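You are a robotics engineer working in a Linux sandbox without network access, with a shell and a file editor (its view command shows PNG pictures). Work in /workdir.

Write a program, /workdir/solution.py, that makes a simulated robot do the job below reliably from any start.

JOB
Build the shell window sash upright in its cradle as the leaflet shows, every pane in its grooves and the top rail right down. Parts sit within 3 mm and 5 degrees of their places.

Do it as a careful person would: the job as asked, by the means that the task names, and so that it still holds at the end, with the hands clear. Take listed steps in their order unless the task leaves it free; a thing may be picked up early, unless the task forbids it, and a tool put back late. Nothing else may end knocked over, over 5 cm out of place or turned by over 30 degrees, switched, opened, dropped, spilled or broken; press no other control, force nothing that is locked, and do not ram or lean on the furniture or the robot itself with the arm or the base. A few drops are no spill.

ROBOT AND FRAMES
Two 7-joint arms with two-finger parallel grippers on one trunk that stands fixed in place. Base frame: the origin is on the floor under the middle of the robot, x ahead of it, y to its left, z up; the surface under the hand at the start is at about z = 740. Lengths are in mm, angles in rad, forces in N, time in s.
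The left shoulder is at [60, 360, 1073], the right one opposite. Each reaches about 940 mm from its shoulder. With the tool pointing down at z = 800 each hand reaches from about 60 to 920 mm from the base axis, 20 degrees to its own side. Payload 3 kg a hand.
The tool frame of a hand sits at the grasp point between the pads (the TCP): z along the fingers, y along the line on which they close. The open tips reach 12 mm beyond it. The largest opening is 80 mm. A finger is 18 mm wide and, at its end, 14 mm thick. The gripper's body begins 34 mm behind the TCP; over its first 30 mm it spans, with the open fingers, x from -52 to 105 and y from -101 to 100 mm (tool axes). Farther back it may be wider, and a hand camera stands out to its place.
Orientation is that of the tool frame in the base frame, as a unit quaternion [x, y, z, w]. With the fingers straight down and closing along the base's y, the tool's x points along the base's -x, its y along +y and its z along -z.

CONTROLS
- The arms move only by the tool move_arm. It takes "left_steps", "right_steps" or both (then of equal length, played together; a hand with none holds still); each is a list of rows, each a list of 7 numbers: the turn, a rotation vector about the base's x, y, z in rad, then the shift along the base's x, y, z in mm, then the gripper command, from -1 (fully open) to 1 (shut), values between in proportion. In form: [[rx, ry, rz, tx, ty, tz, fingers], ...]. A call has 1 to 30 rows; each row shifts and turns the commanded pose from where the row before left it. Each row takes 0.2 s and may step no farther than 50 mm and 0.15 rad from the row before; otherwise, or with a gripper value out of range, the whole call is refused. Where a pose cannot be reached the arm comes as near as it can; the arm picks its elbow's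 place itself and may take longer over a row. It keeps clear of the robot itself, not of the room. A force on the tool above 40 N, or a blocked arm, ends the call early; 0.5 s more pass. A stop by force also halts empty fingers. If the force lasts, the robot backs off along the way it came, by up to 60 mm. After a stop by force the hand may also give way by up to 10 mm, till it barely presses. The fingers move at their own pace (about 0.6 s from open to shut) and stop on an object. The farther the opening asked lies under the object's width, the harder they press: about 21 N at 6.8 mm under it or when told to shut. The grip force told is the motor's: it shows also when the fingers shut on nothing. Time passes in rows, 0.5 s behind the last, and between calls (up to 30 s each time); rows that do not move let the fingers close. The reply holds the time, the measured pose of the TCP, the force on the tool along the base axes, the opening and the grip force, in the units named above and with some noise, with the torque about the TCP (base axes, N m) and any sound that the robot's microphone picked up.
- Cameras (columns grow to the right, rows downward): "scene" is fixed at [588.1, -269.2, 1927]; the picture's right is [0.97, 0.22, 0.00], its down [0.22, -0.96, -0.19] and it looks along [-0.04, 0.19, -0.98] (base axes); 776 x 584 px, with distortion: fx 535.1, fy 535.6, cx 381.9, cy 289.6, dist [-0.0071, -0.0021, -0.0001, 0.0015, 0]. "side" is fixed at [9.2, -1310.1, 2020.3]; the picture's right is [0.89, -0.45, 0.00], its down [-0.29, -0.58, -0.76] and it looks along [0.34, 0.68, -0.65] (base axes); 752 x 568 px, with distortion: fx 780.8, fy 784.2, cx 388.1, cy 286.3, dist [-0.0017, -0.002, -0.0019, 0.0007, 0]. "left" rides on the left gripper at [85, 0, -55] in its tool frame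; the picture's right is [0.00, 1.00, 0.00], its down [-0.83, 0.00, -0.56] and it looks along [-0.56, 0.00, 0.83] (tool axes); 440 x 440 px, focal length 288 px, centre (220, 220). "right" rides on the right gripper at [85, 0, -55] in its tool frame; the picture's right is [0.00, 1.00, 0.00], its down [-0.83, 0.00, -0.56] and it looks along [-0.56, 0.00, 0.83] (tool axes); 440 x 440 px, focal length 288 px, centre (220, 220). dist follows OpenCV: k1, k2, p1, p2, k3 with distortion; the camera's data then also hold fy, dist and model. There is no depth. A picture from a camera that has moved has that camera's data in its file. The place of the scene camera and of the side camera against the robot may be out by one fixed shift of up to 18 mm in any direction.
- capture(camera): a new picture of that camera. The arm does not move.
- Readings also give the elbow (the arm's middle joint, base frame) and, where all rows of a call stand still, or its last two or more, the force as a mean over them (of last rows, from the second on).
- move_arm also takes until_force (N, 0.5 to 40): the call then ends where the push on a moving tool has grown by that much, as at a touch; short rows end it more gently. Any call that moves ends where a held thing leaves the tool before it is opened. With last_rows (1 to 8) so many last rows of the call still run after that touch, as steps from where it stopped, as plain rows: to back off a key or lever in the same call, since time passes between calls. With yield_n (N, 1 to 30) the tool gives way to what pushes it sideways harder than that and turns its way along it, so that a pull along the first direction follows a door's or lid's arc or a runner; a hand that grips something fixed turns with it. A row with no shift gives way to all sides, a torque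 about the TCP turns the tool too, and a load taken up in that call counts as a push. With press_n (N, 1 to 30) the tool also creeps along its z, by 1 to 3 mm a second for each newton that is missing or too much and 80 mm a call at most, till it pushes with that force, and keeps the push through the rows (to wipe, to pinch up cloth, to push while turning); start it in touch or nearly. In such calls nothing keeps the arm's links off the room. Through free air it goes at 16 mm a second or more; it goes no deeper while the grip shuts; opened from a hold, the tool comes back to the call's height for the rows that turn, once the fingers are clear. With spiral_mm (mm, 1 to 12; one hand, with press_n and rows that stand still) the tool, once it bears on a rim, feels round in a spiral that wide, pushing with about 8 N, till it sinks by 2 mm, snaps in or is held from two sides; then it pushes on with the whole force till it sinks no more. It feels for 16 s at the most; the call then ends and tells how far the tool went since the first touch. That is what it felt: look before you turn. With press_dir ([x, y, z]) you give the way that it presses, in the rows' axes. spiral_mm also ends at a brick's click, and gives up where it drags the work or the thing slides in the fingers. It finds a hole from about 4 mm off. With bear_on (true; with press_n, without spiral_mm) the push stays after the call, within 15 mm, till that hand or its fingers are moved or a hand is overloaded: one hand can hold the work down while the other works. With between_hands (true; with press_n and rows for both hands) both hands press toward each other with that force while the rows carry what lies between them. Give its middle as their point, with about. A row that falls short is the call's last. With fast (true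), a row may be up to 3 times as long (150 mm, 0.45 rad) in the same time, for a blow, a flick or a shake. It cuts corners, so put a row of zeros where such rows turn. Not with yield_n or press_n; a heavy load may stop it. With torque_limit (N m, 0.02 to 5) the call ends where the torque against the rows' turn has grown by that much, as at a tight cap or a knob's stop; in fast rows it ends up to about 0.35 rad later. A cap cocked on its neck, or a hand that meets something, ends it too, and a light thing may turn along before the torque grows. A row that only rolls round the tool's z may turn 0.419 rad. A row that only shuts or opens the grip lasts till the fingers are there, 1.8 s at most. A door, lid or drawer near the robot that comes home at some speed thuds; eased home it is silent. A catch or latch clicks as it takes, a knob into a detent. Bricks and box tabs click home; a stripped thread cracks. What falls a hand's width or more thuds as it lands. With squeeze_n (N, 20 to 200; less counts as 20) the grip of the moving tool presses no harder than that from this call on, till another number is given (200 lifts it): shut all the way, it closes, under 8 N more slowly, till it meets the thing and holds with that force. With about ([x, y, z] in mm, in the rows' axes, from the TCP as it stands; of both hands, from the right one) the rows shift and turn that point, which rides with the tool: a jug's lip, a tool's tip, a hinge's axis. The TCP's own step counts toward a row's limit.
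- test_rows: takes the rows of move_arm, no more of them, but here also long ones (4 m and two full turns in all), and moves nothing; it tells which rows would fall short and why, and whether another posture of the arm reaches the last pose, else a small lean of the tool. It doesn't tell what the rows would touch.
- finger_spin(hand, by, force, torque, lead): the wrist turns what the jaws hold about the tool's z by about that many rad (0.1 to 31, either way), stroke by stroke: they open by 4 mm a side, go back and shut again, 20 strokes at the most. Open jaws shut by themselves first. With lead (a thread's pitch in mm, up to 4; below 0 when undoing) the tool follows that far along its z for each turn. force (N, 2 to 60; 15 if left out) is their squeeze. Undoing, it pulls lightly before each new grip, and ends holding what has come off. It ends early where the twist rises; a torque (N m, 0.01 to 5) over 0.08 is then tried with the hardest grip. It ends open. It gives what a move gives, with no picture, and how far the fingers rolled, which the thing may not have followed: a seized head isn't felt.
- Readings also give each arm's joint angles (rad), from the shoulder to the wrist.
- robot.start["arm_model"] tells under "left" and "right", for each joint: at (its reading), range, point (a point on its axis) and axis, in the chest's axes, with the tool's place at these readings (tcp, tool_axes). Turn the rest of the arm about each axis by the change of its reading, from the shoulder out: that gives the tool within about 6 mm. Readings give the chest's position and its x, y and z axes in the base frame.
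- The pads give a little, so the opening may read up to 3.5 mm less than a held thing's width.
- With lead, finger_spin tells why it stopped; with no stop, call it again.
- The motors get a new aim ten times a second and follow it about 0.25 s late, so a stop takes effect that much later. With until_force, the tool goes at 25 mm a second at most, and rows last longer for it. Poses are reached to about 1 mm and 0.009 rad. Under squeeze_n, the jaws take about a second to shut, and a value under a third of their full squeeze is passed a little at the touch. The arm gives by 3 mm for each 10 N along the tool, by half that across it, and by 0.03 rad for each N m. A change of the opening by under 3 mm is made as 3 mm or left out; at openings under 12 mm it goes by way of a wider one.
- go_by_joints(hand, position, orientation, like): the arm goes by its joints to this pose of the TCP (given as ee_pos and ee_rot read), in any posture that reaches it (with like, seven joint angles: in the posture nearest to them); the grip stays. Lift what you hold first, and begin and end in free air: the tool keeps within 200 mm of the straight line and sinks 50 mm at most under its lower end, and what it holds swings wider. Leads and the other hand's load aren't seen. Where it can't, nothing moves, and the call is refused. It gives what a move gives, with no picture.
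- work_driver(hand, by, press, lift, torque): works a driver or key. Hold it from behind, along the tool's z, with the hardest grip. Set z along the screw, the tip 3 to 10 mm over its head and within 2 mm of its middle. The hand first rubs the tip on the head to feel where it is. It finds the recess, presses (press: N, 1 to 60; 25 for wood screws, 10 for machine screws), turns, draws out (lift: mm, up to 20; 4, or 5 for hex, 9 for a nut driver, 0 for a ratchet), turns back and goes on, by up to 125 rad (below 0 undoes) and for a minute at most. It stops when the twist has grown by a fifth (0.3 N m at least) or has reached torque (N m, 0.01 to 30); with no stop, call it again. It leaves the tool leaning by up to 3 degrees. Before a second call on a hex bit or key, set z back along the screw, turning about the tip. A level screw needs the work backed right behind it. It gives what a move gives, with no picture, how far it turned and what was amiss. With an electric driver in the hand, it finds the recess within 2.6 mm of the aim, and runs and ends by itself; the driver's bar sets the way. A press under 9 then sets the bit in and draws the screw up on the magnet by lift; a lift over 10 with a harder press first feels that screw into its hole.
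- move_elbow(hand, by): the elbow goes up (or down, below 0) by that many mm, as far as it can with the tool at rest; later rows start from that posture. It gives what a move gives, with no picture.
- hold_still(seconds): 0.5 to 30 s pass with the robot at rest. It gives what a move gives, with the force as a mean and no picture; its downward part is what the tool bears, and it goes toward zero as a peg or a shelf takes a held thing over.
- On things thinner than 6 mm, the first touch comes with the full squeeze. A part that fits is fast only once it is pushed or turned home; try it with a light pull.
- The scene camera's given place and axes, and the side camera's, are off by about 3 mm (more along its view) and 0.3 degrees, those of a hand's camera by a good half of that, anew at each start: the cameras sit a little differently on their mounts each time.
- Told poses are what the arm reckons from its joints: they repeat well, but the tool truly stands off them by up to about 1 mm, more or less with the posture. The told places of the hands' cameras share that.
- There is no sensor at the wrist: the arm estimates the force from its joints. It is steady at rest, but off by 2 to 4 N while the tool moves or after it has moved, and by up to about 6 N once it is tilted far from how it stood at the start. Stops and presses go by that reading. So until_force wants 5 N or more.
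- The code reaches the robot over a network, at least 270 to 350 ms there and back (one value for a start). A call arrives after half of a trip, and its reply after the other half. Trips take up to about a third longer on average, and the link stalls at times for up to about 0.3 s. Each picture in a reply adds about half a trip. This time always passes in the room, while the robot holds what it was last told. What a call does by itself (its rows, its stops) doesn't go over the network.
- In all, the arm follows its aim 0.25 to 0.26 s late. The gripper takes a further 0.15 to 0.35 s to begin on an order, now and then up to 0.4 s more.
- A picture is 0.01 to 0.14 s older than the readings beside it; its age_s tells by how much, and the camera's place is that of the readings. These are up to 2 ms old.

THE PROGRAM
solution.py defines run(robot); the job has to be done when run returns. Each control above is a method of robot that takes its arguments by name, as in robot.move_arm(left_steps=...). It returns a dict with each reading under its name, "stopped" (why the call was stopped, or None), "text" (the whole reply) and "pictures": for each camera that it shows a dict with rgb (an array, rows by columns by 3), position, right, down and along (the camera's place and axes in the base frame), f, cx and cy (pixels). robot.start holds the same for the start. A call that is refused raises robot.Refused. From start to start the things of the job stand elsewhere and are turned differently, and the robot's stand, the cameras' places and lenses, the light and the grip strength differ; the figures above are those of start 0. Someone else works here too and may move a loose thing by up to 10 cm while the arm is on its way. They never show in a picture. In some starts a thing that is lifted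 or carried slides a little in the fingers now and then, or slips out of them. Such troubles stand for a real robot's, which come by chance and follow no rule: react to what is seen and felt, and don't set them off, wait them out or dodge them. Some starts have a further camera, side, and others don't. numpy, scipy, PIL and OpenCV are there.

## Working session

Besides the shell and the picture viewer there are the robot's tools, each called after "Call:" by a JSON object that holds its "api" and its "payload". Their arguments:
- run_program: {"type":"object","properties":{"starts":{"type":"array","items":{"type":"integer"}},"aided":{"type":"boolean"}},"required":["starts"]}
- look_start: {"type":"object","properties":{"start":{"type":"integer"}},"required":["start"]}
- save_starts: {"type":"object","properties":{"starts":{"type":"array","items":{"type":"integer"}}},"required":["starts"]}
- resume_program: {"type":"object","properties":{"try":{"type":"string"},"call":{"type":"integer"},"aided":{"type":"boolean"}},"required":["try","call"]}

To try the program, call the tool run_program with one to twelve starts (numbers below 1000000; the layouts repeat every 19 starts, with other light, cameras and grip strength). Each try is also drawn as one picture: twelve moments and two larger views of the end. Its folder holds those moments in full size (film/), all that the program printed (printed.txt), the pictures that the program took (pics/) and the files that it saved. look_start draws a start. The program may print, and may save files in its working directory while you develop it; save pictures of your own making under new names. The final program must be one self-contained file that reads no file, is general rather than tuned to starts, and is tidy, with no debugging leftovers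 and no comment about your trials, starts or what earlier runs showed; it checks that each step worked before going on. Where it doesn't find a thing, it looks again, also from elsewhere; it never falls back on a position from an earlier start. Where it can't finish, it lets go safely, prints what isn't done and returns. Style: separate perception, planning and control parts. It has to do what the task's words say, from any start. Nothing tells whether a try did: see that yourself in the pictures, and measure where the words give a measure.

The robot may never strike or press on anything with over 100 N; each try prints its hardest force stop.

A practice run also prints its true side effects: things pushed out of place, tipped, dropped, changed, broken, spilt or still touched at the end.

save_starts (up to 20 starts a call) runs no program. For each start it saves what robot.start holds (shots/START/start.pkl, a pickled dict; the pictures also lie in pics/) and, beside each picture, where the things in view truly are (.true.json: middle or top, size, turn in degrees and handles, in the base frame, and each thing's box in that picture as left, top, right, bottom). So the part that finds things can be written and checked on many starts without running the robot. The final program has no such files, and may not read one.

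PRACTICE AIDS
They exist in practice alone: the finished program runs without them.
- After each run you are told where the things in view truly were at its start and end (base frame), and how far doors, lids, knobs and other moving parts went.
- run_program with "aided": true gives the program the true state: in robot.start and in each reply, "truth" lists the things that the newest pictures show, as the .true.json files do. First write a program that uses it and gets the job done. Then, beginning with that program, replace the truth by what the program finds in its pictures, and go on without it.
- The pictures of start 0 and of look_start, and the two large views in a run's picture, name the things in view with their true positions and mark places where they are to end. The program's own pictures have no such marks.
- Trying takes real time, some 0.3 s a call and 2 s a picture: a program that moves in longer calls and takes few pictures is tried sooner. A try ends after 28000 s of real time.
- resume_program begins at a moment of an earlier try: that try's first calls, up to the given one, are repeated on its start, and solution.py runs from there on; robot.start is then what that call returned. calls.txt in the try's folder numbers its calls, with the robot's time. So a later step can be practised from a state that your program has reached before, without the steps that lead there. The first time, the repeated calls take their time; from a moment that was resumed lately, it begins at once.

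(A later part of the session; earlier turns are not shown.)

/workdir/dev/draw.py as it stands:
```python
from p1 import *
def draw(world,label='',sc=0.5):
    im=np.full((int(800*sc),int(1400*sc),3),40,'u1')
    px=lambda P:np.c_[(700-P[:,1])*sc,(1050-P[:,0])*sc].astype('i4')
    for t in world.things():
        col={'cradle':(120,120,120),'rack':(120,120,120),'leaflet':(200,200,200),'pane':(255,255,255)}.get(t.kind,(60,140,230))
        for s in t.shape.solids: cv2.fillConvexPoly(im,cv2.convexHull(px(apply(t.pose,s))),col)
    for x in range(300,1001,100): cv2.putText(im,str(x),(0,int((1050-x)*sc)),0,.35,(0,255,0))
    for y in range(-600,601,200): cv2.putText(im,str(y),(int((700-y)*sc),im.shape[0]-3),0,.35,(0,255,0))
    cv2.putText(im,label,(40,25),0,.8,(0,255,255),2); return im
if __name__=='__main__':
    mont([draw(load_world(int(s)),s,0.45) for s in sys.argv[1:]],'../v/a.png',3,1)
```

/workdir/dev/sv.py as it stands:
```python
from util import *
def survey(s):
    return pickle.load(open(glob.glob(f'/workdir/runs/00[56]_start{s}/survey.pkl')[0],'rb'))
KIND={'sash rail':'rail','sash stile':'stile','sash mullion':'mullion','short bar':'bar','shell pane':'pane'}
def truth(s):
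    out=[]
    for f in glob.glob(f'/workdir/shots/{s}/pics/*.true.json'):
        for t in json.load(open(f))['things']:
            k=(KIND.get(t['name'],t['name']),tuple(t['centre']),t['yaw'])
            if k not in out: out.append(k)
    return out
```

```bash
cd /workdir && cat runs/007_start4/log.txt | cut -c1-230 | head -330
```

```text
[0 t0]  fit camera_mount other 0.94/214 [-0.2 -1.6  1.6] [-0.  0.  0.] 
[0 t0]  fit camera_mount other 0.90/209 [ 0.9 -2.   0.4] [-0.1  0.   0. ] 
[16 t33] survey leaflet[878.  12. 740.] cradle[633.   0. 740.] rack[620. 309. 740.] rail[545. -10. 754.] rail[720.   3. 754.] stile[ 371. -307.  753.] mullion[ 802. -347.  748.] mullion[ 725. -359.  748.] mullion[ 658. -308.  748.
[16 t33] == bottom rail right from [545.2  -9.7 754. ] tilt 0 cost 5.3 lift 0.0 open 40 cpu 8
[18 t47]  fit fit_lying rail 0.99/548 [-0.1 -0.2  0.6] [-0. -0.  0.]  truth-fit [-0.1 -0.1 -0.6]
[20 t51]  feel 9 [0.1 0.  0.3] [0.1 0.1 0.3] F [0.4, 0.8, 1.7]
[22 t53]  settle [-0.1 -0.2  0.2] [-0.05, -0.08, -0.16]
[23 t54]  feel 9 [ 0.1 -0.3 -0.8] [0.  0.2 0.2] F [-0.6, -0.2, 1.1]
[24 t56]  fingers 0 25.9 28.1
[27 t64]  fit register other 0.99/428 [-0.5 -0.  -0.5] [ 0.  -0.  -0.2] 
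[28 t64]  fit fit_held rail 0.96/345 [ 0.3  0.3 -0.4] [-0.  -0.   0.1]  truth-fit [-0.  -0.4 -0.5]
[28 t64]  fit held_pose rail 0.95/402 [-0.8  0.4 -0.5] [-0.1 -0.1  0.1]  truth-fit [ 0.8 -0.8  0. ]
[31 t69]  settle [-0.3  1.6 -0.7] [0.12, -0.0, -0.06]
[32 t71]  feel 12 [-0.1 -0.4  1.7] [-0.1 -0.2 -0.1] F [1.4, 0.9, 2.0]
[33 t73]  fingers 38 37.9 0.0
[35 t75]  fit register other 0.99/459 [-1.  -0.1 -0.1] [ 0.  -0.  -0.1] 
[35 t75]  fit build_in rail 0.99/504 [-0.2  0.1  0.2] [ 0.  -0.2  0. ]  truth-fit [ 0.6 -1.2 -0.2]
[35 t75] == aside rail to [387.5   0.2 754.1] right from [720.3   2.6 754.1] tilt 0 cost 2.1 lift 0.0 open 40 cpu 9
[38 t83]  fit fit_lying rail 0.99/552 [ 0.1 -0.5  0.9] [-0. -0.  0.]  truth-fit [-0.4 -0.2 -0.9]
[40 t88]  feel 9 [-0.3  0.5  0.2] [ 0.  -0.   0.1] F [-0.9, -0.3, 1.5]
[43 t91]  settle [ 0.5 -0.1 -0.7] [0.01, -0.0, 0.06]
[44 t92]  feel 9 [0.1 0.4 0.5] [ 0.  -0.   0.1] F [-0.5, 0.2, 1.3]
[45 t94]  fingers 0 25.9 27.7
[48 t102]  feel 8 [-0.3 -0.2  1.3] [-0.1  0.2 -0.1] F [1.8, 0.3, 1.1]
[49 t103]  fingers 38 37.9 0.0
[50 t105] == aside bar to [492.5 -34.8 747. ] left from [779.4  90.2 747. ] tilt 0 cost 0.4 lift 0.0 open 46 cpu 9
[55 t121]  fit fit_lying bar 0.99/191 [-1.2  0.3  0. ] [ 0.  -0.   0.7]  truth-fit [ 0.9 -0.5 -0. ]
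[57 t125]  feel 9 [ 0.2 -0.6  0.5] [-0.2 -0.1  0.5] F [-0.5, -0.7, -0.4]
[60 t128]  settle [0.4 0.3 0.3] [-0.25, -0.08, -0.11]
[61 t130]  feel 9 [ 0.1 -0.2 -0.4] [-0.2 -0.1 -0.1] F [2.5, -1.6, -0.1]
[62 t132]  fingers 0 19.4 27.9
[65 t140]  feel 8 [ 0.4  0.2 -0.1] [-0.3  0.2  0.3] F [0.1, -0.9, -0.3]
[66 t141]  fingers 32 31.7 0.0
[67 t143] == stile 1 left from [ 370.9 -307.4  752.9] tilt 45 cost 1.4 lift 0.0 open 52 cpu 10
[69 t148]  fit fit_lying stile 0.99/468 [-1.4  0.8  0.2] [ 0.  -0.  -0.1]  truth-fit [ 0.5 -0.4 -0.2]
[71 t152]  feel 9 [ 0.5  0.1 -1.1] [ 0.1 -0.   0. ] F [-0.8, -0.7, 1.2]
[74 t156]  settle [ 0.1 -0.4  0.6] [-0.03, -0.4, -0.13]
[75 t157]  feel 9 [-0.7  0.1  0.3] [ 0.4  0.  -0.1] F [-1.0, -2.3, 0.0]
[76 t159]  fingers 0 25.9 27.9
[80 t176]  fit register other 0.98/510 [ 0.4 -0.5  0.9] [-0. -0. -0.] 
[81 t176]  fit fit_held stile 0.96/457 [-0.8 -1.2 -1.5] [-0.   0.1  0.1]  truth-fit [ 1.2  1.2 -0.1]
[81 t176]  fit held_pose stile 0.88/263 [ 0.3  1.  -0.2] [-0.  -0.1 -0. ]  truth-fit [0.9 0.2 0.1]
[84 t181]  settle [ 0.3 -0.5 -0.1] [-0.34, -0.21, -0.21]
[85 t183]  feel 12 [0.4 0.5 1.3] [-0.2  0.   0.3] F [-0.2, -0.9, 3.9]
[86 t185]  fingers 38 37.9 0.1
[88 t187]  fit register other 0.96/701 [0.7 0.3 0.7] [-0. -0. -0.] 
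[88 t187]  fit build_in stile 0.91/234 [ 0.3  0.1 -0.1] [-0.   0.1 -0.1]  truth-fit [ 0.5 -0.3 -0.3]
[88 t187] == stile 2 right from [ 588.3 -368.3  753.4] tilt 45 cost 0.9 lift 0.0 open 52 cpu 10
[92 t201]  fit fit_lying stile 1.00/459 [-0.6 -0.5  0.2] [ 0.  -0.   0.1]  truth-fit [ 0.4 -0.2 -0.2]
[94 t206]  feel 9 [-0.1 -0.8 -0.1] [-0.1 -0.  -0.1] F [-1.3, -1.0, 5.1]
[97 t209]  settle [-0.4 -0.6  0.3] [-0.06, -0.0, 0.01]
[98 t210]  feel 9 [-0.2  0.5  0.3] [ 0.4  0.1 -0. ] F [-0.2, 0.3, 5.3]
[99 t212]  fingers 0 25.9 28.0
[102 t224]  fit register other 1.00/438 [-1.   0.8 -0.6] [ 0.1 -0.  -0.1] 
[103 t224]  fit fit_held stile 0.95/464 [ 0.7  0.9 -0.4] [-0.6 -0.   0.1]  truth-fit [-0.3 -1.   0.1]
[103 t224]  fit held_pose stile 0.94/262 [-0.  -0.7 -0.2] [-0.2  0.1  0. ]  truth-fit [-0.3 -0.3  0.3]
[106 t229]  settle [0.2 0.5 0.3] [-0.02, -0.07, -0.28]
[107 t231]  feel 12 [ 0.1 -0.5  1.5] [ 0.  -0.  -0.4] F [3.3, 2.5, 4.0]
[108 t232]  fingers 38 37.9 0.1
[110 t234]  fit register other 0.97/632 [-0.9  0.4 -0.5] [ 0.   0.  -0.1] 
[110 t234]  fit build_in stile 0.92/243 [ 0.3 -0.1  0. ] [0.  0.1 0. ]  truth-fit [-0.1 -0.3 -0.4]
[110 t234] == mullion 1 right from [ 658.3 -307.6  748.2] tilt 45 cost 1.6 lift 0.0 open 46 cpu 11
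[114 t255]  fit fit_lying mullion 1.00/423 [-0.5 -1.   0.2] [-0. -0. -0.]  truth-fit [ 0.2  0.6 -0.2]
[116 t259]  feel 9 [0.5 0.5 0.6] [-0.2 -0.  -0. ] F [1.1, 2.5, 0.2]
[117 t260]  settle [-0.1  0.1  0.2] [-0.18, -0.05, -0.04]
[118 t262]  feel 9 [ 0.2 -0.  -0.2] [0.1 0.4 0. ] F [1.8, 0.5, 0.3]
[119 t264]  fingers 0 19.7 27.6
[124 t286]  fit register other 0.85/792 [-0.6  0.3  0.2] [ 0.  0. -0.] 
[125 t286]  fit fit_held mullion 0.97/484 [0.6 1.2 0.4] [-0.2 -0.1  0. ]  truth-fit [-0.5 -1.1 -0.2]
[125 t286]  fit held_pose mullion 0.94/252 [-0.5 -0.8 -0.9] [ 0.3 -0.1  0. ]  truth-fit [-0.  -0.3  0.7]
[128 t290]  settle [0.1 0.1 0.5] [-0.1, 0.26, 0.16]
[129 t293]  feel 12 [0.5 0.2 1.1] [-0.1 -0.1  0.1] F [2.6, 1.4, 4.0]
[130 t294]  fingers 32 31.7 0.0
[132 t296]  fit register other 0.91/886 [-0.2  0.1 -0.2] [-0.   0.  -0.1] 
[132 t296]  fit build_in mullion 0.94/207 [ 0.1 -0.  -0.2] [-0.  0. -0.]  truth-fit [ 1.  -0.5 -0.2]
[132 t296] == mullion 2 right from [ 724.5 -359.3  748. ] tilt 45 cost 7.7 lift 0.0 open 34 cpu 13
[137 t319]  fit fit_lying mullion 1.00/425 [-0.2 -1.   0.4] [ 0. -0. -0.]  truth-fit [-0.3  0.3 -0.4]
[139 t323]  feel 9 [ 0.2 -0.2 -0.5] [ 0.   0.1 -0.1] F [2.0, 2.0, 0.5]
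[142 t326]  settle [ 0.   0.2 -0.2] [0.12, 0.11, 0.47]
[143 t328]  feel 9 [-0.4  0.2 -0.1] [ 0.   0.1 -0.1] F [0.9, 1.6, 0.4]
[144 t329]  fingers 0 19.7 27.7
[149 t351]  fit register other 0.90/807 [-0.5  0.1 -0.4] [-0.   0.  -0.1] 
[150 t351]  fit fit_held mullion 0.91/495 [0.9 1.2 0.3] [-0.4 -0.2  0. ]  truth-fit [-0.5 -1.3 -0.4]
[150 t351]  fit held_pose mullion 0.93/257 [-0.5 -0.8 -0.8] [ 0.4 -0.1 -0. ]  truth-fit [-0.  -0.5  0.5]
[153 t356]  settle [ 0.5  0.4 -0.7] [-0.16, -0.18, 0.16]
[154 t358]  feel 12 [ 0.1 -0.   1.6] [ 0.3 -0.4  0.1] F [4.1, 1.7, 0.9]
[155 t360]  fingers 32 31.7 0.0
[157 t361]  fit register other 0.90/1013 [-0.3  0.1 -0.6] [-0.  -0.  -0.1] 
[157 t361]  fit build_in mullion 0.97/214 [ 0.2 -0.  -0.1] [0.1 0.  0. ]  truth-fit [ 1.  -0.6 -0.3]
[157 t361] == mullion 3 right from [ 801.7 -346.9  748.2] tilt 45 cost 5.0 lift 10.0 open 46 cpu 15
[161 t382]  fit fit_lying mullion 1.00/423 [-0.6 -1.2  0.3] [ 0. -0.  0.]  truth-fit [-0.1  0.1 -0.3]
[163 t387]  feel 9 [-0.2 -0.4  0.6] [-0.2  0.2 -0.1] F [1.2, 0.8, 0.0]
[166 t390]  settle [ 0.3 -0.1  0.2] [-0.32, 0.13, 0.22]
[167 t391]  feel 9 [-0.1  0.3 -0. ] [ 0.1 -0.2 -0.3] F [1.8, 0.0, 0.3]
[168 t393]  fingers 0 19.7 28.0
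[173 t416]  fit register other 0.93/933 [-0.4  0.3 -0.7] [-0.  0. -0.] 
[174 t416]  fit fit_held mullion 0.00/0 [0. 0. 0.] [0. 0. 0.]  truth-fit [ 0.7 -0.5 -1. ]
[174 t416]  fit held_pose mullion 0.92/250 [ 0.  -0.  -0.3] [ 0.2 -0.   0. ]  truth-fit [ 0.7 -0.5 -0.7]
[177 t420]  settle [ 0.  -0.4 -0. ] [-0.43, 0.08, -0.36]
[178 t423]  feel 12 [0.1 0.5 0.5] [ 0.  -0.2  0.1] F [2.2, 1.2, 0.1]
[179 t424]  fingers 32 31.7 0.1
[181 t426]  fit register other 0.94/1107 [-0.4  0.2 -0.6] [-0.   0.1 -0. ] 
[181 t426]  fit build_in mullion 0.95/222 [ 0.2 -0.1  0. ] [ 0.  0. -0.]  truth-fit [ 1.  -0.6 -0.4]
[181 t426] == lower pane 1 left from [706.8 270.8 779. ] tilt 0 cost 17.0 lift 68.0 open 27 cpu 17
[186 t448]  fit look_closer pane 0.95/73 [0.2 0.  0. ] [-0.   0.2  0.1]  truth-fit [ 2.  -0.8 -0. ]
[188 t453]  feel 9 [ 0.  -0.3  0.4] [ 0.1  0.4 -0.1] F [0.8, -0.7, -2.2]
[191 t456]  settle [-0.2  0.1 -0.2] [0.07, 0.41, -0.01]
[192 t457]  feel 9 [-0.3  0.1 -0.2] [-0.2 -0.1 -0. ] F [1.1, -0.1, -1.3]
[193 t459]  fingers 0 0.7 27.9
[196 t469]  fit register other 0.90/1260 [ 1.2 -0.7  1.4] [-0. -0. -0.] 
[196 t469]  fit held_pose pane 0.88/49 [-0.4  0.4 -1.1] [-0.4  0.   0. ]  truth-fit [ 0.8 -1.   1.1]
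[199 t473]  settle [-0.7  0.7 -0.1] [-0.25, -0.12, 0.4]
[200 t476] move_arm {'until_force': 12} stopped in row 11 (left hand): the force on the tool changed by as much as was asked; the commanded pose now lies on the row's line, as far along as the tool got stopped in row 11 (left hand
[200 t476]  feel 12 [-0.4 -0.8 66.4] [-0.  -0.4  0.2] F [-0.5, 0.1, -0.5]
[201 t477]  fingers 13 12.7 0.1
[203 t479]  fit register other 0.75/1267 [ 0.9 -0.4  1.6] [-0.  -0.   0.1] 
[203 t479]  fit build_in pane 0.00/0 [0. 0. 0.] [0. 0. 0.] 
[203 t479] == lower pane 2 left from [650.9 266.8 779. ] tilt 0 cost 17.0 lift 68.0 open 27 cpu 18
[206 t487]  fit look_closer pane 0.66/76 [0.5 0.  0. ] [-0.   0.2  0.1]  truth-fit [ 1.5 -0.8 -0. ]
[208 t492]  feel 9 [ 0.7 -0.8  0.2] [ 0.  -0.3 -0.4] F [-0.8, -0.5, -0.1]
[211 t495]  settle [0.2 0.1 0.1] [-0.1, 0.4, -0.36]
[212 t496]  feel 9 [-0.4 -0.5 -0.1] [ 0.4 -0.4  0.1] F [-0.1, 0.0, -0.9]
[213 t497]  fingers 0 0.7 28.4
[216 t508]  fit register other 0.81/1417 [ 0.4 -0.1  1.1] [-0.  -0.   0.1] 
[216 t508]  fit held_pose pane 0.90/50 [-0.3 -0.1 -0.6] [-0.6  0.  -0. ]  truth-fit [ 0.4 -0.1  0.5]
[219 t512]  settle [ 0.5 -0.5 -0.2] [0.07, -0.14, 0.01]
[220 t513] move_arm {'until_force': 12} stopped in row 4 (left hand): the force on the tool changed by as much as was asked; the commanded pose now lies on the row's line, as far along as the tool got stopped in row 4 (left hand):
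[220 t513]  feel 12 [ 1.3 -1.4 95.4] [ 0.1 -0.3  0. ] F [1.1, -4.3, 0.7]
[221 t515]  fingers 13 12.7 0.1
[223 t517]  fit register other 0.76/1430 [ 0.6 -0.1  0.5] [-0.1  0.1 -0.1] 
[223 t517]  fit build_in pane 0.00/0 [0. 0. 0.] [0. 0. 0.] 
[223 t517] == lower pane 3 left from [595.1 262.8 779. ] tilt 0 cost 17.0 lift 68.0 open 27 cpu 19
[226 t527]  fit look_closer pane 0.68/81 [ 0.2  0.  -0. ] [-0.   0.1  0.1]  truth-fit [ 1.7 -0.8  0. ]
[228 t531]  feel 9 [ 0.1 -0.2  0.1] [-0.   0.3  0.4] F [-0.5, -0.7, -0.2]
[231 t535]  settle [0.3 0.4 1. ] [-0.01, 0.16, -0.06]
[232 t536]  feel 9 [-0.4 -0.2 -0.3] [-0.   0.2 -0.1] F [0.2, -1.1, 0.3]
[233 t537]  fingers 0 0.7 27.7
[236 t547]  fit register other 0.83/1297 [0.3 0.3 0.9] [-0.1  0.1 -0.1] 
[236 t547]  fit held_pose pane 0.88/51 [-0.2 -0.6 -0.3] [-0.5  0.  -0. ]  truth-fit [ 0.5 -1.1  1. ]
[239 t552]  settle [-0.1  0.   0.4] [0.03, -0.05, 0.04]
[240 t557] move_arm {'until_force': 12} stopped in row 22 (left hand): the force on the tool changed by as much as was asked; the commanded pose now lies on the row's line, as far along as the tool got stopped in row 22 (left hand
[240 t557]  feel 12 [ 0.3 -0.7 25.1] [ 0.2 -0.   0. ] F [0.5, -0.1, 2.0]
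[241 t558] move_arm {} None heard: thud
[241 t558]  fingers 13 12.7 0.1
[243 t560]  fit register other 0.80/1256 [ 0.7  0.5 -0.2] [-0.1  0.2 -0. ] 
[243 t560]  fit build_in pane 0.00/0 [0. 0. 0.] [0. 0. 0.]  truth-fit [ 0.1 -1.6  0.3]
[243 t560] == lower pane 4 right from [539.2 258.7 779. ] tilt 0 cost 17.0 lift 68.0 open 27 cpu 20
[246 t572]  fit look_closer pane 0.55/80 [ 1.  -0.3  0. ] [-0.   0.6  0.2]  truth-fit [-0.3 -0.5 -0. ]
[248 t576]  feel 9 [-0.4  0.3  0.4] [0.  0.  0.3] F [0.3, 0.4, -0.3]
[251 t580]  settle [-0.3  0.2  0.1] [0.0, 0.0, -0.3]
[252 t581]  feel 9 [ 0.6 -0.5  0.1] [0.  0.  0.3] F [2.2, 1.2, 0.3]
[253 t582]  fingers 0 0.7 27.8
[256 t594]  fit register other 0.70/1205 [-1.1 -1.9 -1. ] [0.2 0.1 0.2] 
[256 t594]  fit held_pose pane 0.88/48 [-0.2  0.4 -0.2] [0.3 0.  0. ]  truth-fit [0.2 0.6 0.1]
[259 t597]  settle [0.  0.1 0.5] [0.18, 0.03, 0.01]
[260 t600] move_arm {'until_force': 12} stopped in row 11 (right hand): the force on the tool changed by as much as was asked; the commanded pose now lies on the row's line, as far along as the tool got stopped in row 11 (right ha
[260 t600]  feel 12 [ 0.2  0.  67.8] [0. 0. 0.] F [-0.5, -0.3, -0.9]
[261 t602]  fingers 13 12.7 0.1
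[263 t604]  fit register other 0.66/1214 [-1.2 -0.2  0. ] [ 0.1  0.1 -0. ] 
[263 t604]  fit build_in pane 0.00/0 [0. 0. 0.] [0. 0. 0.] 
[263 t604] == short bar 1 left from [465.8  27.8 746.9] tilt 0 cost 14.2 lift 52.0 open 46 cpu 20
[266 t615]  fit fit_lying bar 0.98/192 [-0.5  0.9  0. ] [ 0.  -0.  -0.5] 
[268 t619]  feel 9 [0.7 1.2 0.8] [-0.1 -0.  -0.1] F [-0.4, 0.0, -0.3]
[271 t622]  settle [ 0.5 -0.2  0.1] [-0.11, -0.04, -0.09]
[272 t624]  feel 9 [ 0.6 -0.2  0.2] [-0.1 -0.   0. ] F [0.2, -0.2, -1.7]
[273 t626]  fingers 0 19.4 27.6
[277 t640]  fit register other 0.60/1116 [ 2.5  1.2 -1.2] [-0.1  0.1  0. ] 
[278 t640]  fit fit_held bar 0.55/261 [-0.8  0.6  4.5] [-0.7 -0.   0.1] 
[278 t640]  fit held_pose bar 0.33/92 [-0.7 -0.2 -1.3] [ 0. -0. -0.] 
[279 t643] move_arm {} None heard: thud
[281 t645]  settle [ 0.1 -0.2 -0.5] [0.01, 0.08, -0.34]
[282 t649] move_arm {'until_force': 12} None heard: thud
[282 t649]  feel 12 [0.8 0.  0.4] [ 0.2 -0.1 -0. ] F [-1.2, -0.5, -1.3]
[283 t650]  fingers 32 31.7 0.0
[285 t652]  fit register other 0.71/1258 [1.4 0.4 0.2] [-0.2  0.1 -0.1] 
[285 t652]  fit build_in bar 0.32/87 [-0.   0.   0.1] [ 0. -0. -0.] 
[285 t652] == short bar 2 left from [798.5 257.8 747.1] tilt 0 cost 13.9 lift 54.0 open 46 cpu 21
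[288 t661]  fit fit_lying bar 0.98/193 [0.6 0.  0.1] [ 0.   0.  -1.1] 
[290 t666]  feel 9 [-1.1 -1.3 -1.3] [0.2 0.2 0.2] F [-0.5, -0.8, -0.7]
[293 t669]  settle [ 0.1  0.3 -0.2] [-0.36, 0.04, -0.04]
[294 t670]  feel 9 [-0.4  0.  -0.6] [ 0.2 -0.2 -0. ] F [-0.6, -0.7, 0.6]
[295 t672]  fingers 0 19.4 27.7
[298 t682]  fit register other 0.69/1441 [0.5 1.2 0.2] [-0.2  0.1 -0.1] 
[299 t682]  fit fit_held bar 0.91/245 [-0.8 -1.3 -0.2] [ 0.2 -0.  -0.2] 
[299 t682]  fit held_pose bar 0.89/93 [ 0.9 -0.2  0.4] [-0.1  0.   0.1] 
[302 t687]  settle [-0.2 -0.3  0.5] [-0.23, -0.18, 0.1]
[303 t690]  feel 12 [ 0.3 -0.8  4.6] [ 0.4 -0.3  0.1] F [-2.1, -2.4, 9.1]
[304 t692]  fingers 32 31.7 0.0
[306 t694]  fit register other 0.65/1500 [0.5 1.  0.1] [-0.2  0.1 -0.1] 
[306 t694]  fit build_in bar 0.44/86 [0.1 0.  2.2] [ 0. -0. -0.] 
[306 t694] == short bar 3 left from [492.5 -34.8 747. ] tilt 0 cost 14.7 lift 54.0 open 46 cpu 22
[310 t707]  fit fit_lying bar 0.98/192 [-0.6  0.2 -0. ] [-0.   0.   0.4]  truth-fit [ 1.  -0.3  0. ]
[312 t712]  feel 9 [-0.7  0.7 -1.1] [ 0.1 -0.3 -0.1] F [-0.5, -1.2, 0.1]
[315 t715]  settle [-0.5 -0.9  0.1] [-0.3, 0.12, 0.43]
[316 t716]  feel 9 [0.  0.6 0.3] [0.4 0.2 0. ] F [-0.5, 0.3, 0.5]
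[317 t718]  fingers 0 19.7 28.4
[321 t732]  fit register other 0.62/1256 [0.1 0.3 0.6] [-0.1 -0.  -0.1] 
[322 t732]  fit fit_held bar 0.89/247 [-0.9 -1.5  0.2] [-1.  -0.1 -0.1]  truth-fit [ 0.9  0.7 -0. ]
[322 t732]  fit held_pose bar 0.78/98 [ 0.9 -0.3  0.3] [0. 0. 0.]  truth-fit [ 0.   0.9 -0.4]
[325 t737]  settle [-0.1 -0.6 -0.6] [-0.08, 0.04, -0.14]
[326 t740] move_arm {'until_force': 12} stopped in row 12 (left hand): the force on the tool changed by as much as was asked; the commanded pose now lies on the row's line, as far along as the tool got stopped in row 12 (left hand
[326 t740]  feel 12 [ 0.8 -1.  19.7] [-0.2  0.1 -0.1] F [0.8, -0.3, -0.1]
[327 t741]  fingers 32 31.7 0.1
[329 t743]  fit register other 0.59/1378 [-0.6 -1.8  1.3] [-0.   0.   0.1] 
[329 t743]  fit build_in bar 0.36/88 [-0.1 -0.  -3.2] [-0. -0.  0.] 
[329 t743] == aside bar to [493.5   0.7 747. ] right from [ 890.3 -272.   747. ] tilt 20 cost 11.8 lift 0.0 open 80 cpu 24
[333 t758]  fit fit_lying bar 1.00/229 [-0.7 -1.8 -0. ] [-0.  -0.   0.2] 
[335 t763]  feel 9 [-0.3  0.5  0.6] [-0.2  0.1  0.3] F [0.6, 0.2, 1.0]
[338 t766]  settle [-0.4  0.3  0.5] [-0.41, -0.11, -0.11]
[339 t767]  feel 9 [ 0.2  0.5 -0.4] [ 0.1 -0.  -0. ] F [0.0, -0.4, 1.2]
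[340 t769]  fingers 0 64.6 28.1
[344 t782]  feel 8 [ 0.   0.3 -0.3] [-0.1  0.1  0.1] F [1.4, 0.9, 3.4]
[345 t783]  fingers 77 76.6 0.1
[346 t785] == short bar 4 right from [493.5   0.7 747. ] tilt 0 cost 13.5 lift 54.0 open 46 cpu 24
[348 t790]  fit fit_lying bar 0.99/193 [0.6 0.5 0.2] [0.  0.  0.6] 
[350 t794]  feel 9 [-0.1  0.3  0.5] [ 0.2 -0.   0.2] F [0.9, 0.4, 2.0]
[353 t797]  settle [ 0.3  0.4 -0. ] [-0.09, 0.4, 0.2]
[354 t799]  feel 9 [-0.4  0.2 -0.3] [-0.1 -0.2  0.2] F [0.1, -1.0, 1.0]
[355 t800]  fingers 0 19.4 27.8
[356 t805] move_arm {} None heard: thud
[358 t810]  fit register other 0.69/1383 [-1.7 -1.1 -0.2] [-0.   0.1  0.1] 
[359 t810]  fit fit_held bar 0.42/254 [ 0.6 -1.5  7. ] [-0.5  0.   0. ] 
[359 t810]  fit held_pose bar 0.35/74 [1.  0.2 1.3] [ 0.  0. -0.] 
[362 t815]  settle [0.1 0.8 0.9] [-0.08, -0.24, -0.08]
[363 t818]  feel 12 [ 0.3 -1.  -0.2] [-0.5  0.2 -0.1] F [0.7, 0.8, 1.6]
[364 t820]  fingers 32 31.9 0.3
[366 t822]  fit register other 0.66/1463 [-1.  -0.8 -0.1] [-0.   0.1  0. ] 
[366 t822]  fit build_in bar 0.52/89 [-0.2  0.  -3.3] [-0. -0.  0.] 
[366 t822] == upper pane 1 left from [700.5 358.6 779. ] tilt 0 cost 0.0 lift 0.0 open 27 cpu 25
[369 t832]  fit look_closer pane 0.96/96 [-0.3  0.   0. ] [ 0.  -0.3  0.2]  truth-fit [ 1.8 -0.6 -0. ]
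[371 t836]  feel 9 [-0.5 -0.7 -0.1] [-0.   0.3  0.1] F [0.8, -1.1, 0.5]
[374 t839]  settle [ 0.   0.2 -0.1] [-0.07, -0.41, -0.35]
[375 t840]  feel 9 [ 0.1 -0.4  0.7] [-0.   0.3 -0.4] F [-0.1, -1.3, 0.2]
[376 t842]  fingers 0 0.7 27.7
[379 t852]  fit register other 0.68/1361 [ 1.  -0.7  0.9] [-0. -0. -0.] 
[379 t852]  fit held_pose pane 1.00/34 [-0.2  0.3 -1.2] [0.1 0.  0. ]  truth-fit [ 0.8 -1.5  1.3]
[382 t856]  settle [0.4 0.1 1.1] [0.11, 0.33, 0.25]
[383 t859] move_arm {'until_force': 12} stopped in row 11 (left hand): the force on the tool changed by as much as was asked; the commanded pose now lies on the row's line, as far along as the tool got stopped in row 11 (left hand
[383 t859]  feel 12 [ 0.5 -0.8 62.7] [0.4 0.2 0.2] F [-0.5, -0.2, -0.4]
[384 t861]  fingers 13 12.7 0.2
[386 t862]  fit register other 0.56/1359 [ 0.7 -0.4  1.3] [-0.  -0.   0.1] 
[386 t862]  fit build_in pane 0.00/0 [0. 0. 0.] [0. 0. 0.] 
[386 t862] == upper pane 2 left from [644.6 354.6 779. ] tilt 0 cost 0.0 lift 0.0 open 27 cpu 26
[389 t871]  fit look_closer pane 0.83/75 [-0.7 -0.1  0. ] [ 0.  -0.6  0.1]  truth-fit [ 1.1 -0.4 -0. ]
[391 t876]  feel 9 [ 0.7  0.2 -0.1] [ 0.  -0.3 -0.1] F [-0.3, -0.8, -0.6]
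[394 t879]  settle [0.2 0.3 0.2] [-0.25, 0.07, -0.06]
[395 t880]  feel 9 [ 0.4 -0.2  0.2] [ 0.  -0.3 -0.1] F [-0.1, -0.2, 1.5]
[396 t881]  fingers 0 0.7 27.4
[399 t892]  fit register other 0.59/1515 [ 0.1 -0.4  1.1] [-0.  -0.   0.1] 
[399 t892]  fit held_pose pane 0.97/37 [-0.5 -0.8 -4.7] [-0.1  0.  -0. ]  truth-fit [0.5 1.  0.3]
[402 t896]  settle [ 0.3 -0.1  0.1] [-0.08, 0.03, 0.02]
[403 t898] move_arm {'until_force': 12} stopped in row 4 (left hand): the force on the tool changed by as much as was asked; the commanded pose now lies on the row's line, as far along as the tool got stopped in row 4 (left hand):
[403 t898]  feel 12 [ 0.3 -0.1 92.5] [-0.1 -0.5 -0.1] F [0.3, -3.0, 2.3]
[404 t900]  fingers 12 12.5 0.0
[406 t901]  fit register other 0.60/1457 [ 1.   0.8 -1. ] [0.  0.2 0. ] 
[406 t901]  fit build_in pane 0.00/0 [0. 0. 0.] [0. 0. 0.] 
[406 t901] == upper pane 3 left from [588.8 350.5 779. ] tilt 0 cost 0.0 lift 0.0 open 27 cpu 27
[409 t911]  fit look_closer pane 0.94/79 [-0.9  0.1  0. ] [-0.   0.1  0. ]  truth-fit [ 1.2 -0.6 -0. ]
[411 t915]  feel 9 [-0.5  0.9  0.2] [0. 0. 0.] F [-1.3, -0.4, -0.7]
[412 t916]  settle [ 0.2  0.3 -0.1] [0.0, 0.0, 0.04]
[413 t918]  feel 9 [-0.5 -0.7  0.1] [0. 0. 0.] F [-0.2, -0.5, 0.5]
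[414 t919]  fingers 0 0.7 27.9
[417 t930]  fit register other 0.68/1213 [ 0.7  0.6 -0.8] [-0.1  0.1 -0. ] 
[417 t930]  fit held_pose pane 0.89/36 [-0.  -0.1 -0.4] [-0. -0. -0.]  truth-fit [ 0.3 -0.3 -0.3]
[420 t934]  settle [ 0.   0.2 -0. ] [0.04, -0.24, -0.06]
[421 t939] move_arm {'until_force': 12} stopped in row 21 (left hand): the force on the tool changed by as much as was asked; the commanded pose now lies on the row's line, as far along as the tool got stopped in row 21 (left hand
[421 t939]  feel 12 [ 0.4 -1.1 23.5] [0.7 0.1 0. ] F [-2.0, -1.0, 3.5]
[422 t941]  fingers 13 12.7 0.1
[424 t942]  fit register other 0.59/1219 [ 0.5  0.4 -0.5] [-0.1  0.1 -0. ] 
[424 t942]  fit build_in pane 0.00/0 [0. 0. 0.] [0. 0. 0.]  truth-fit [-0.9 -2.2 -7.1]
[424 t942] == upper pane 4 left from [532.9 346.5 779. ] tilt 0 cost 0.0 lift 0.0 open 27 cpu 28
[427 t952]  fit look_closer pane 0.72/80 [-1.7  0.   0. ] [ 0.1 -0.9  0.2]  truth-fit [ 1.8 -0.5 -0. ]
[429 t957]  feel 9 [1.  0.3 1. ] [ 0.  -0.2  0.2] F [-1.1, -1.5, 1.5]
[432 t960]  settle [ 0.1 -0.5 -0. ] [0.01, -0.16, -0.32]
[433 t961]  feel 9 [-0.1  0.  -0.1] [-0.1 -0.1 -0.2] F [-1.0, -2.6, -0.3]
[434 t963]  fingers 0 0.7 28.2
[437 t973]  fit register other 0.66/1000 [-0.1  0.3  0.3] [-0.   0.1 -0.1] 
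[437 t973]  fit held_pose pane 1.00/37 [ 0.1 -0.7 -0.3] [-0.2 -0.  -0. ]  truth-fit [-0.2 -0.4  0.2]
[440 t978]  settle [1.4 0.  0. ] [-0.23, 0.32, 0.3]
[441 t981] move_arm {'until_force': 12} stopped in row 11 (left hand): the force on the tool changed by as much as was asked; the commanded pose now lies on the row's line, as far along as the tool got stopped in row 11 (left hand
[441 t981]  feel 12 [ 0.5  0.6 63.5] [-0.7 -0.   0.3] F [-1.0, -0.9, -0.6]
[442 t982]  fingers 13 12.7 0.1
[444 t984]  fit register other 0.63/1020 [-0.3 -0.7  0.5] [0.  0.  0.2] 
[444 t984]  fit build_in pane 0.00/0 [0. 0. 0.] [0. 0. 0.] 
[444 t984] == top rail right from [387.5   0.2 754.1] tilt 0 cost 0.0 lift 0.0 open 52 cpu 30
[447 t994]  fit fit_lying rail 0.99/556 [-0.4 -0.5  0.8] [-0.  -0.   0.3]  truth-fit [-0.1  0.4 -0.8]
[449 t999]  feel 9 [ 0.3 -0.7 -0.7] [ 0.1 -0.2 -0.1] F [0.0, -0.1, 1.1]
[452 t1002]  settle [1.1 0.4 0.9] [-0.24, 0.08, 0.39]
[453 t1003]  feel 9 [-0.4 -0.4 -0.5] [ 0.1 -0.2 -0.1] F [-0.4, 0.8, 0.8]
[454 t1005]  fingers 0 25.9 27.7
[455 t1010] move_arm {} None heard: thud
[457 t1014]  fit register other 0.55/1086 [-1.9  0.8 -0.3] [-0.  0. -0.] 
[458 t1014]  fit fit_held rail 0.92/344 [ 0.3 -0.4 -0.1] [-0.2 -0.   0.2]  truth-fit [-0.6  1.3 -0.3]
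[458 t1014]  fit held_pose rail 0.96/398 [ 0.1  0.5 -0.5] [ 0.   0.  -0.1]  truth-fit [-0.6  0.9  0.1]
[461 t1019]  settle [ 0.4  0.2 -0.1] [0.3, -0.25, 0.13]
[462 t1021] move_arm {'until_force': 12} stopped in row 5 (right hand): the force on the tool changed by as much as was asked; the commanded pose now lies on the row's line, as far along as the tool got stopped in row 5 (right han
[462 t1021]  feel 12 [ 0.3 -0.7 24.2] [ 0.7 -0.   0.1] F [1.6, -1.1, 2.8]
[463 t1022]  fingers 38 37.9 0.0
[465 t1024]  fit register other 0.52/1567 [-1.  -0.4 -0.1] [ 0.1  0.1 -0. ] 
[465 t1024]  fit build_in rail 0.42/583 [ 0.4 -0.3 13.6] [ 0.1  0.  -0.1]  truth-fit [-0.2  0.1  9.6]
[468 t1037] end
```

```bash
cd /workdir && ls runs runs/007_start4 runs/007_start4/film v; ls dev; df -h . | tail -1
```

```text
runs:
002_start0
003_start0
004_start0
005_start0
005_start1
005_start10
005_start11
005_start2
005_start3
005_start4
005_start5
005_start6
005_start7
005_start8
005_start9
006_start12
006_start13
006_start14
006_start15
006_start16
006_start17
006_start18
007_start4

runs/007_start4:
calls.txt
events.pkl
film
film.png
log.txt
pics
printed.txt
solution.py

runs/007_start4/film:
00_0s.png
01_47s.png
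02_71s.png
03_121s.png
04_176s.png
05_255s.png
06_319s.png
07_448s.png
08_626s.png
09_818s.png
10_911s.png
11_1037s.png

v:
a.png
b.png
c.png
d.png
sheet0.png
sheet1.png
sheet2.png
sheet3.png
sheet4.png
a.txt
a1.py
b.txt
ba.py
base.py
ch.py
col.py
col2.py
collect.py
draw.py
ev.py
f1.py
fing.npy
hook.py
ik1.py
leaf.py
meas.py
mont.py
mount0_right.npy
p1.py
p2.py
p3.py
sv.py
t1.py
t2.py
t3.py
util.py
world_0.pkl
world_1.pkl
world_10.pkl
world_11.pkl
world_12.pkl
world_13.pkl
world_14.pkl
world_15.pkl
world_16.pkl
world_17.pkl
world_18.pkl
world_2.pkl
world_3.pkl
world_4.pkl
world_5.pkl
world_6.pkl
world_7.pkl
world_8.pkl
world_9.pkl
/dev/vda        252G  2.0G   80G   3% /
```

View /workdir/start0/pics/000_scene.png

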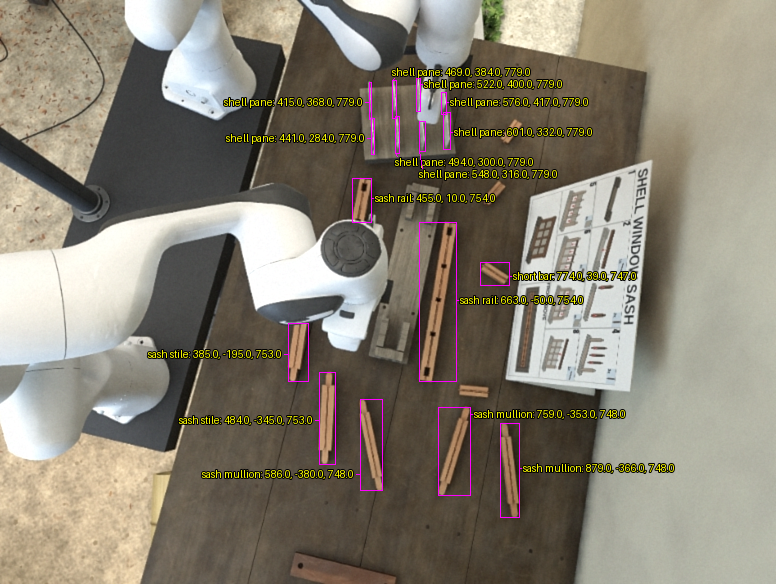

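```bash
cd /workdir/dev && cat leaf.py mont.py; python draw.py 0 1 2 3 5 7 9 14 16 17 15 18
```

```text
from sv import *
S=load_src(); globals().update(S)
from scipy.optimize import least_squares
d=pickle.load(open('../shots/0/start.pkl','rb'))
A=View(d['pictures']['side']); B=View(d['pictures']['scene'])
for n,a,b in [('TL',(310,251),(1328,120)),('TR',(511,412),(1284,582)),('BL',(206,446),(1086,193)),('BR',(383,628),(1036,559)),('foot',(508,580),(1213,590)),('bar',(242,536),(1013,346))]:
    a=np.array(a)/2+(300,0)-.5; b=(np.array(b)-(904,0))/2+(440,100)-.5
    r=least_squares(lambda X:np.r_[A.project(X)-a,B.project(X)-b],[800,0,800.]); print(n,r.x.round(),r.fun.round(1),B.on_level(b,740).round())
print(B.on_level(np.array([(1310-904,20),(1200-904,780)])/2+(440,100),740))
import sys,cv2,numpy as np,pickle,glob
def load(f):
    if f.endswith('.pkl'):
        r=pickle.load(open(f,'rb')); p=list(r['pictures'].values())[0] if 'pictures' in r else r
        return p['rgb'][:,:,::-1].copy()
    return cv2.imread(f)
def mont(fs,out,cols=2,sc=2.0):
    ims=[]
    for f in fs:
        im=load(f) if isinstance(f,str) else f
        im=cv2.resize(im,None,fx=sc,fy=sc,interpolation=cv2.INTER_CUBIC)
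        if isinstance(f,str): cv2.putText(im,f.split('/')[-1],(5,16),0,0.5,(0,255,255),1)
        ims.append(im)
    H=max(i.shape[0] for i in ims); W=max(i.shape[1] for i in ims)
    rows=(len(ims)+cols-1)//cols
    o=np.zeros((rows*H,cols*W,3),np.uint8)
    for k,i in enumerate(ims): o[k//cols*H:k//cols*H+i.shape[0],k%cols*W:k%cols*W+i.shape[1]]=i
    cv2.imwrite(out,o)
if __name__=='__main__':
    mont(sys.argv[4:],sys.argv[1],int(sys.argv[2]),float(sys.argv[3]))
```

View /workdir/v/a.png

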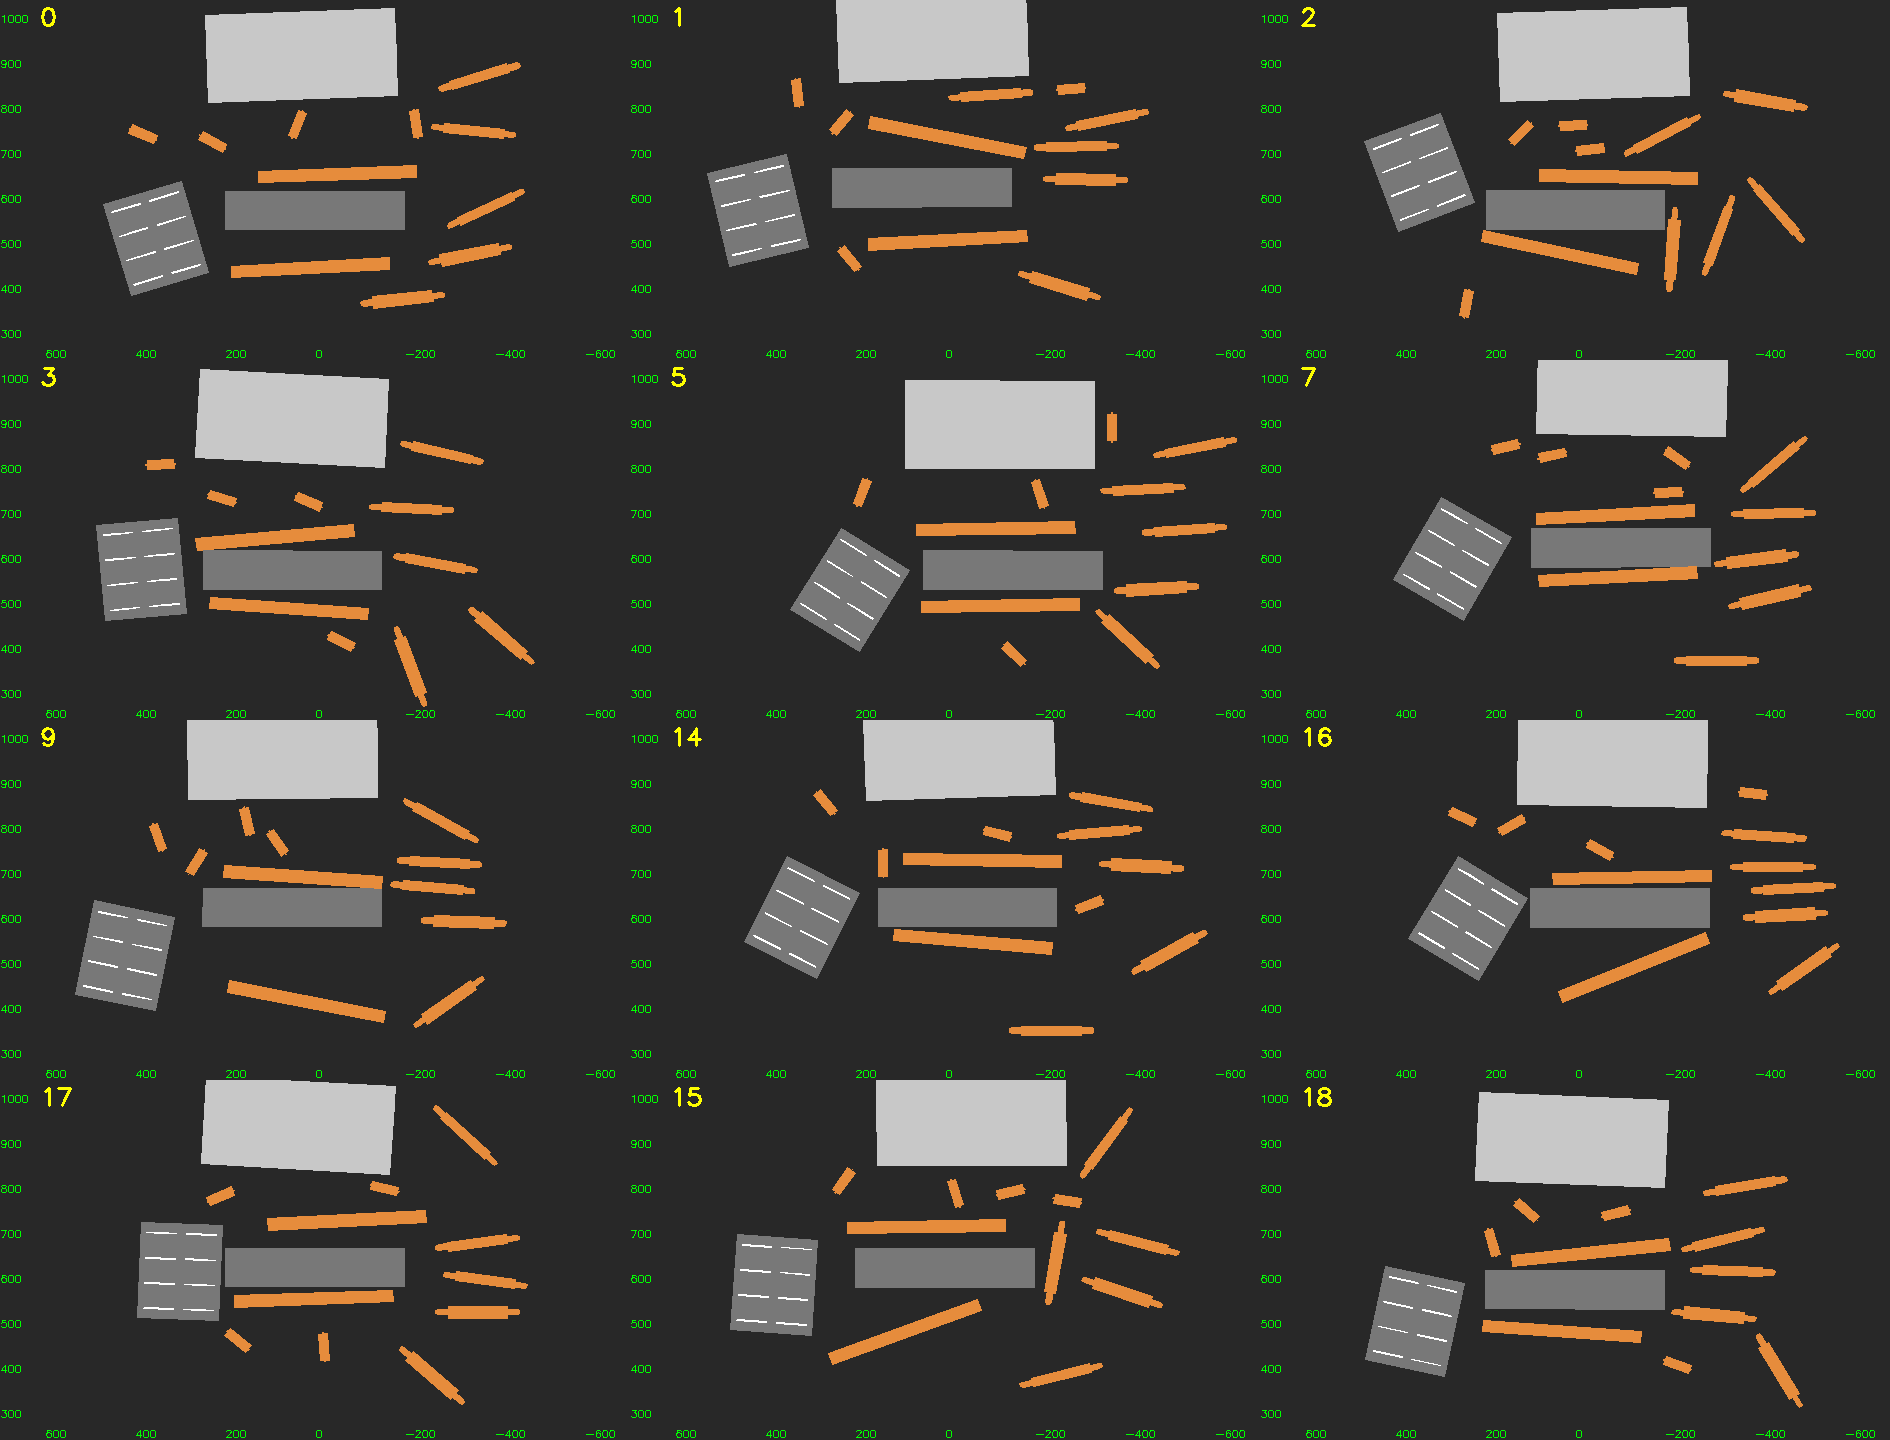

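```bash
cd /workdir && ls runs/002_start0 runs/003_start0 runs/004_start0 | head -120; python - <<'E'
import cv2
for n in 'bcd':
    print(n, cv2.imread(f'/workdir/v/{n}.png').shape)
E
```

```text
runs/002_start0:
calls.txt
cap_000_right.pkl
cap_001_right.pkl
cap_002_right.pkl
cap_003_right.pkl
cap_004_scene.pkl
cap_005_side.pkl
film
film.png
pics
printed.txt
solution.py

runs/003_start0:
calls.txt
cap_000_right.pkl
cap_001_right.pkl
cap_002_right.pkl
cap_003_right.pkl
cap_004_right.pkl
cap_005_right.pkl
cap_006_right.pkl
cap_007_right.pkl
cap_008_right.pkl
cap_009_right.pkl
cap_010_right.pkl
cap_011_right.pkl
cap_012_right.pkl
cap_013_right.pkl
cap_014_left.pkl
cap_015_left.pkl
cap_016_left.pkl
cap_017_left.pkl
cap_018_left.pkl
cap_019_side.pkl
cap_020_left.pkl
cap_021_left.pkl
cap_022_right.pkl
cap_023_left.pkl
film
film.png
pics
printed.txt
solution.py

runs/004_start0:
calls.txt
cap_000_right.pkl
cap_001_left.pkl
cap_002_right.pkl
cap_003_left.pkl
cap_004_right.pkl
cap_005_left.pkl
cap_006_right.pkl
cap_007_left.pkl
cap_008_right.pkl
cap_009_left.pkl
cap_010_right.pkl
cap_011_left.pkl
cap_012_left.pkl
cap_013_left.pkl
cap_014_left.pkl
cap_015_right.pkl
cap_016_right.pkl
cap_017_scene.pkl
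film
film.png
pics
printed.txt
solution.py
b (600, 1800, 3)
c (1232, 1848, 3)
d (1056, 1584, 3)
```

```bash
cd /workdir && python dev/mont.py v/a.png 6 0.6 runs/002_start0/cap_00[0-3]* runs/003_start0/cap_00* runs/003_start0/cap_01[0-3]*
```

```text
(no output)
```

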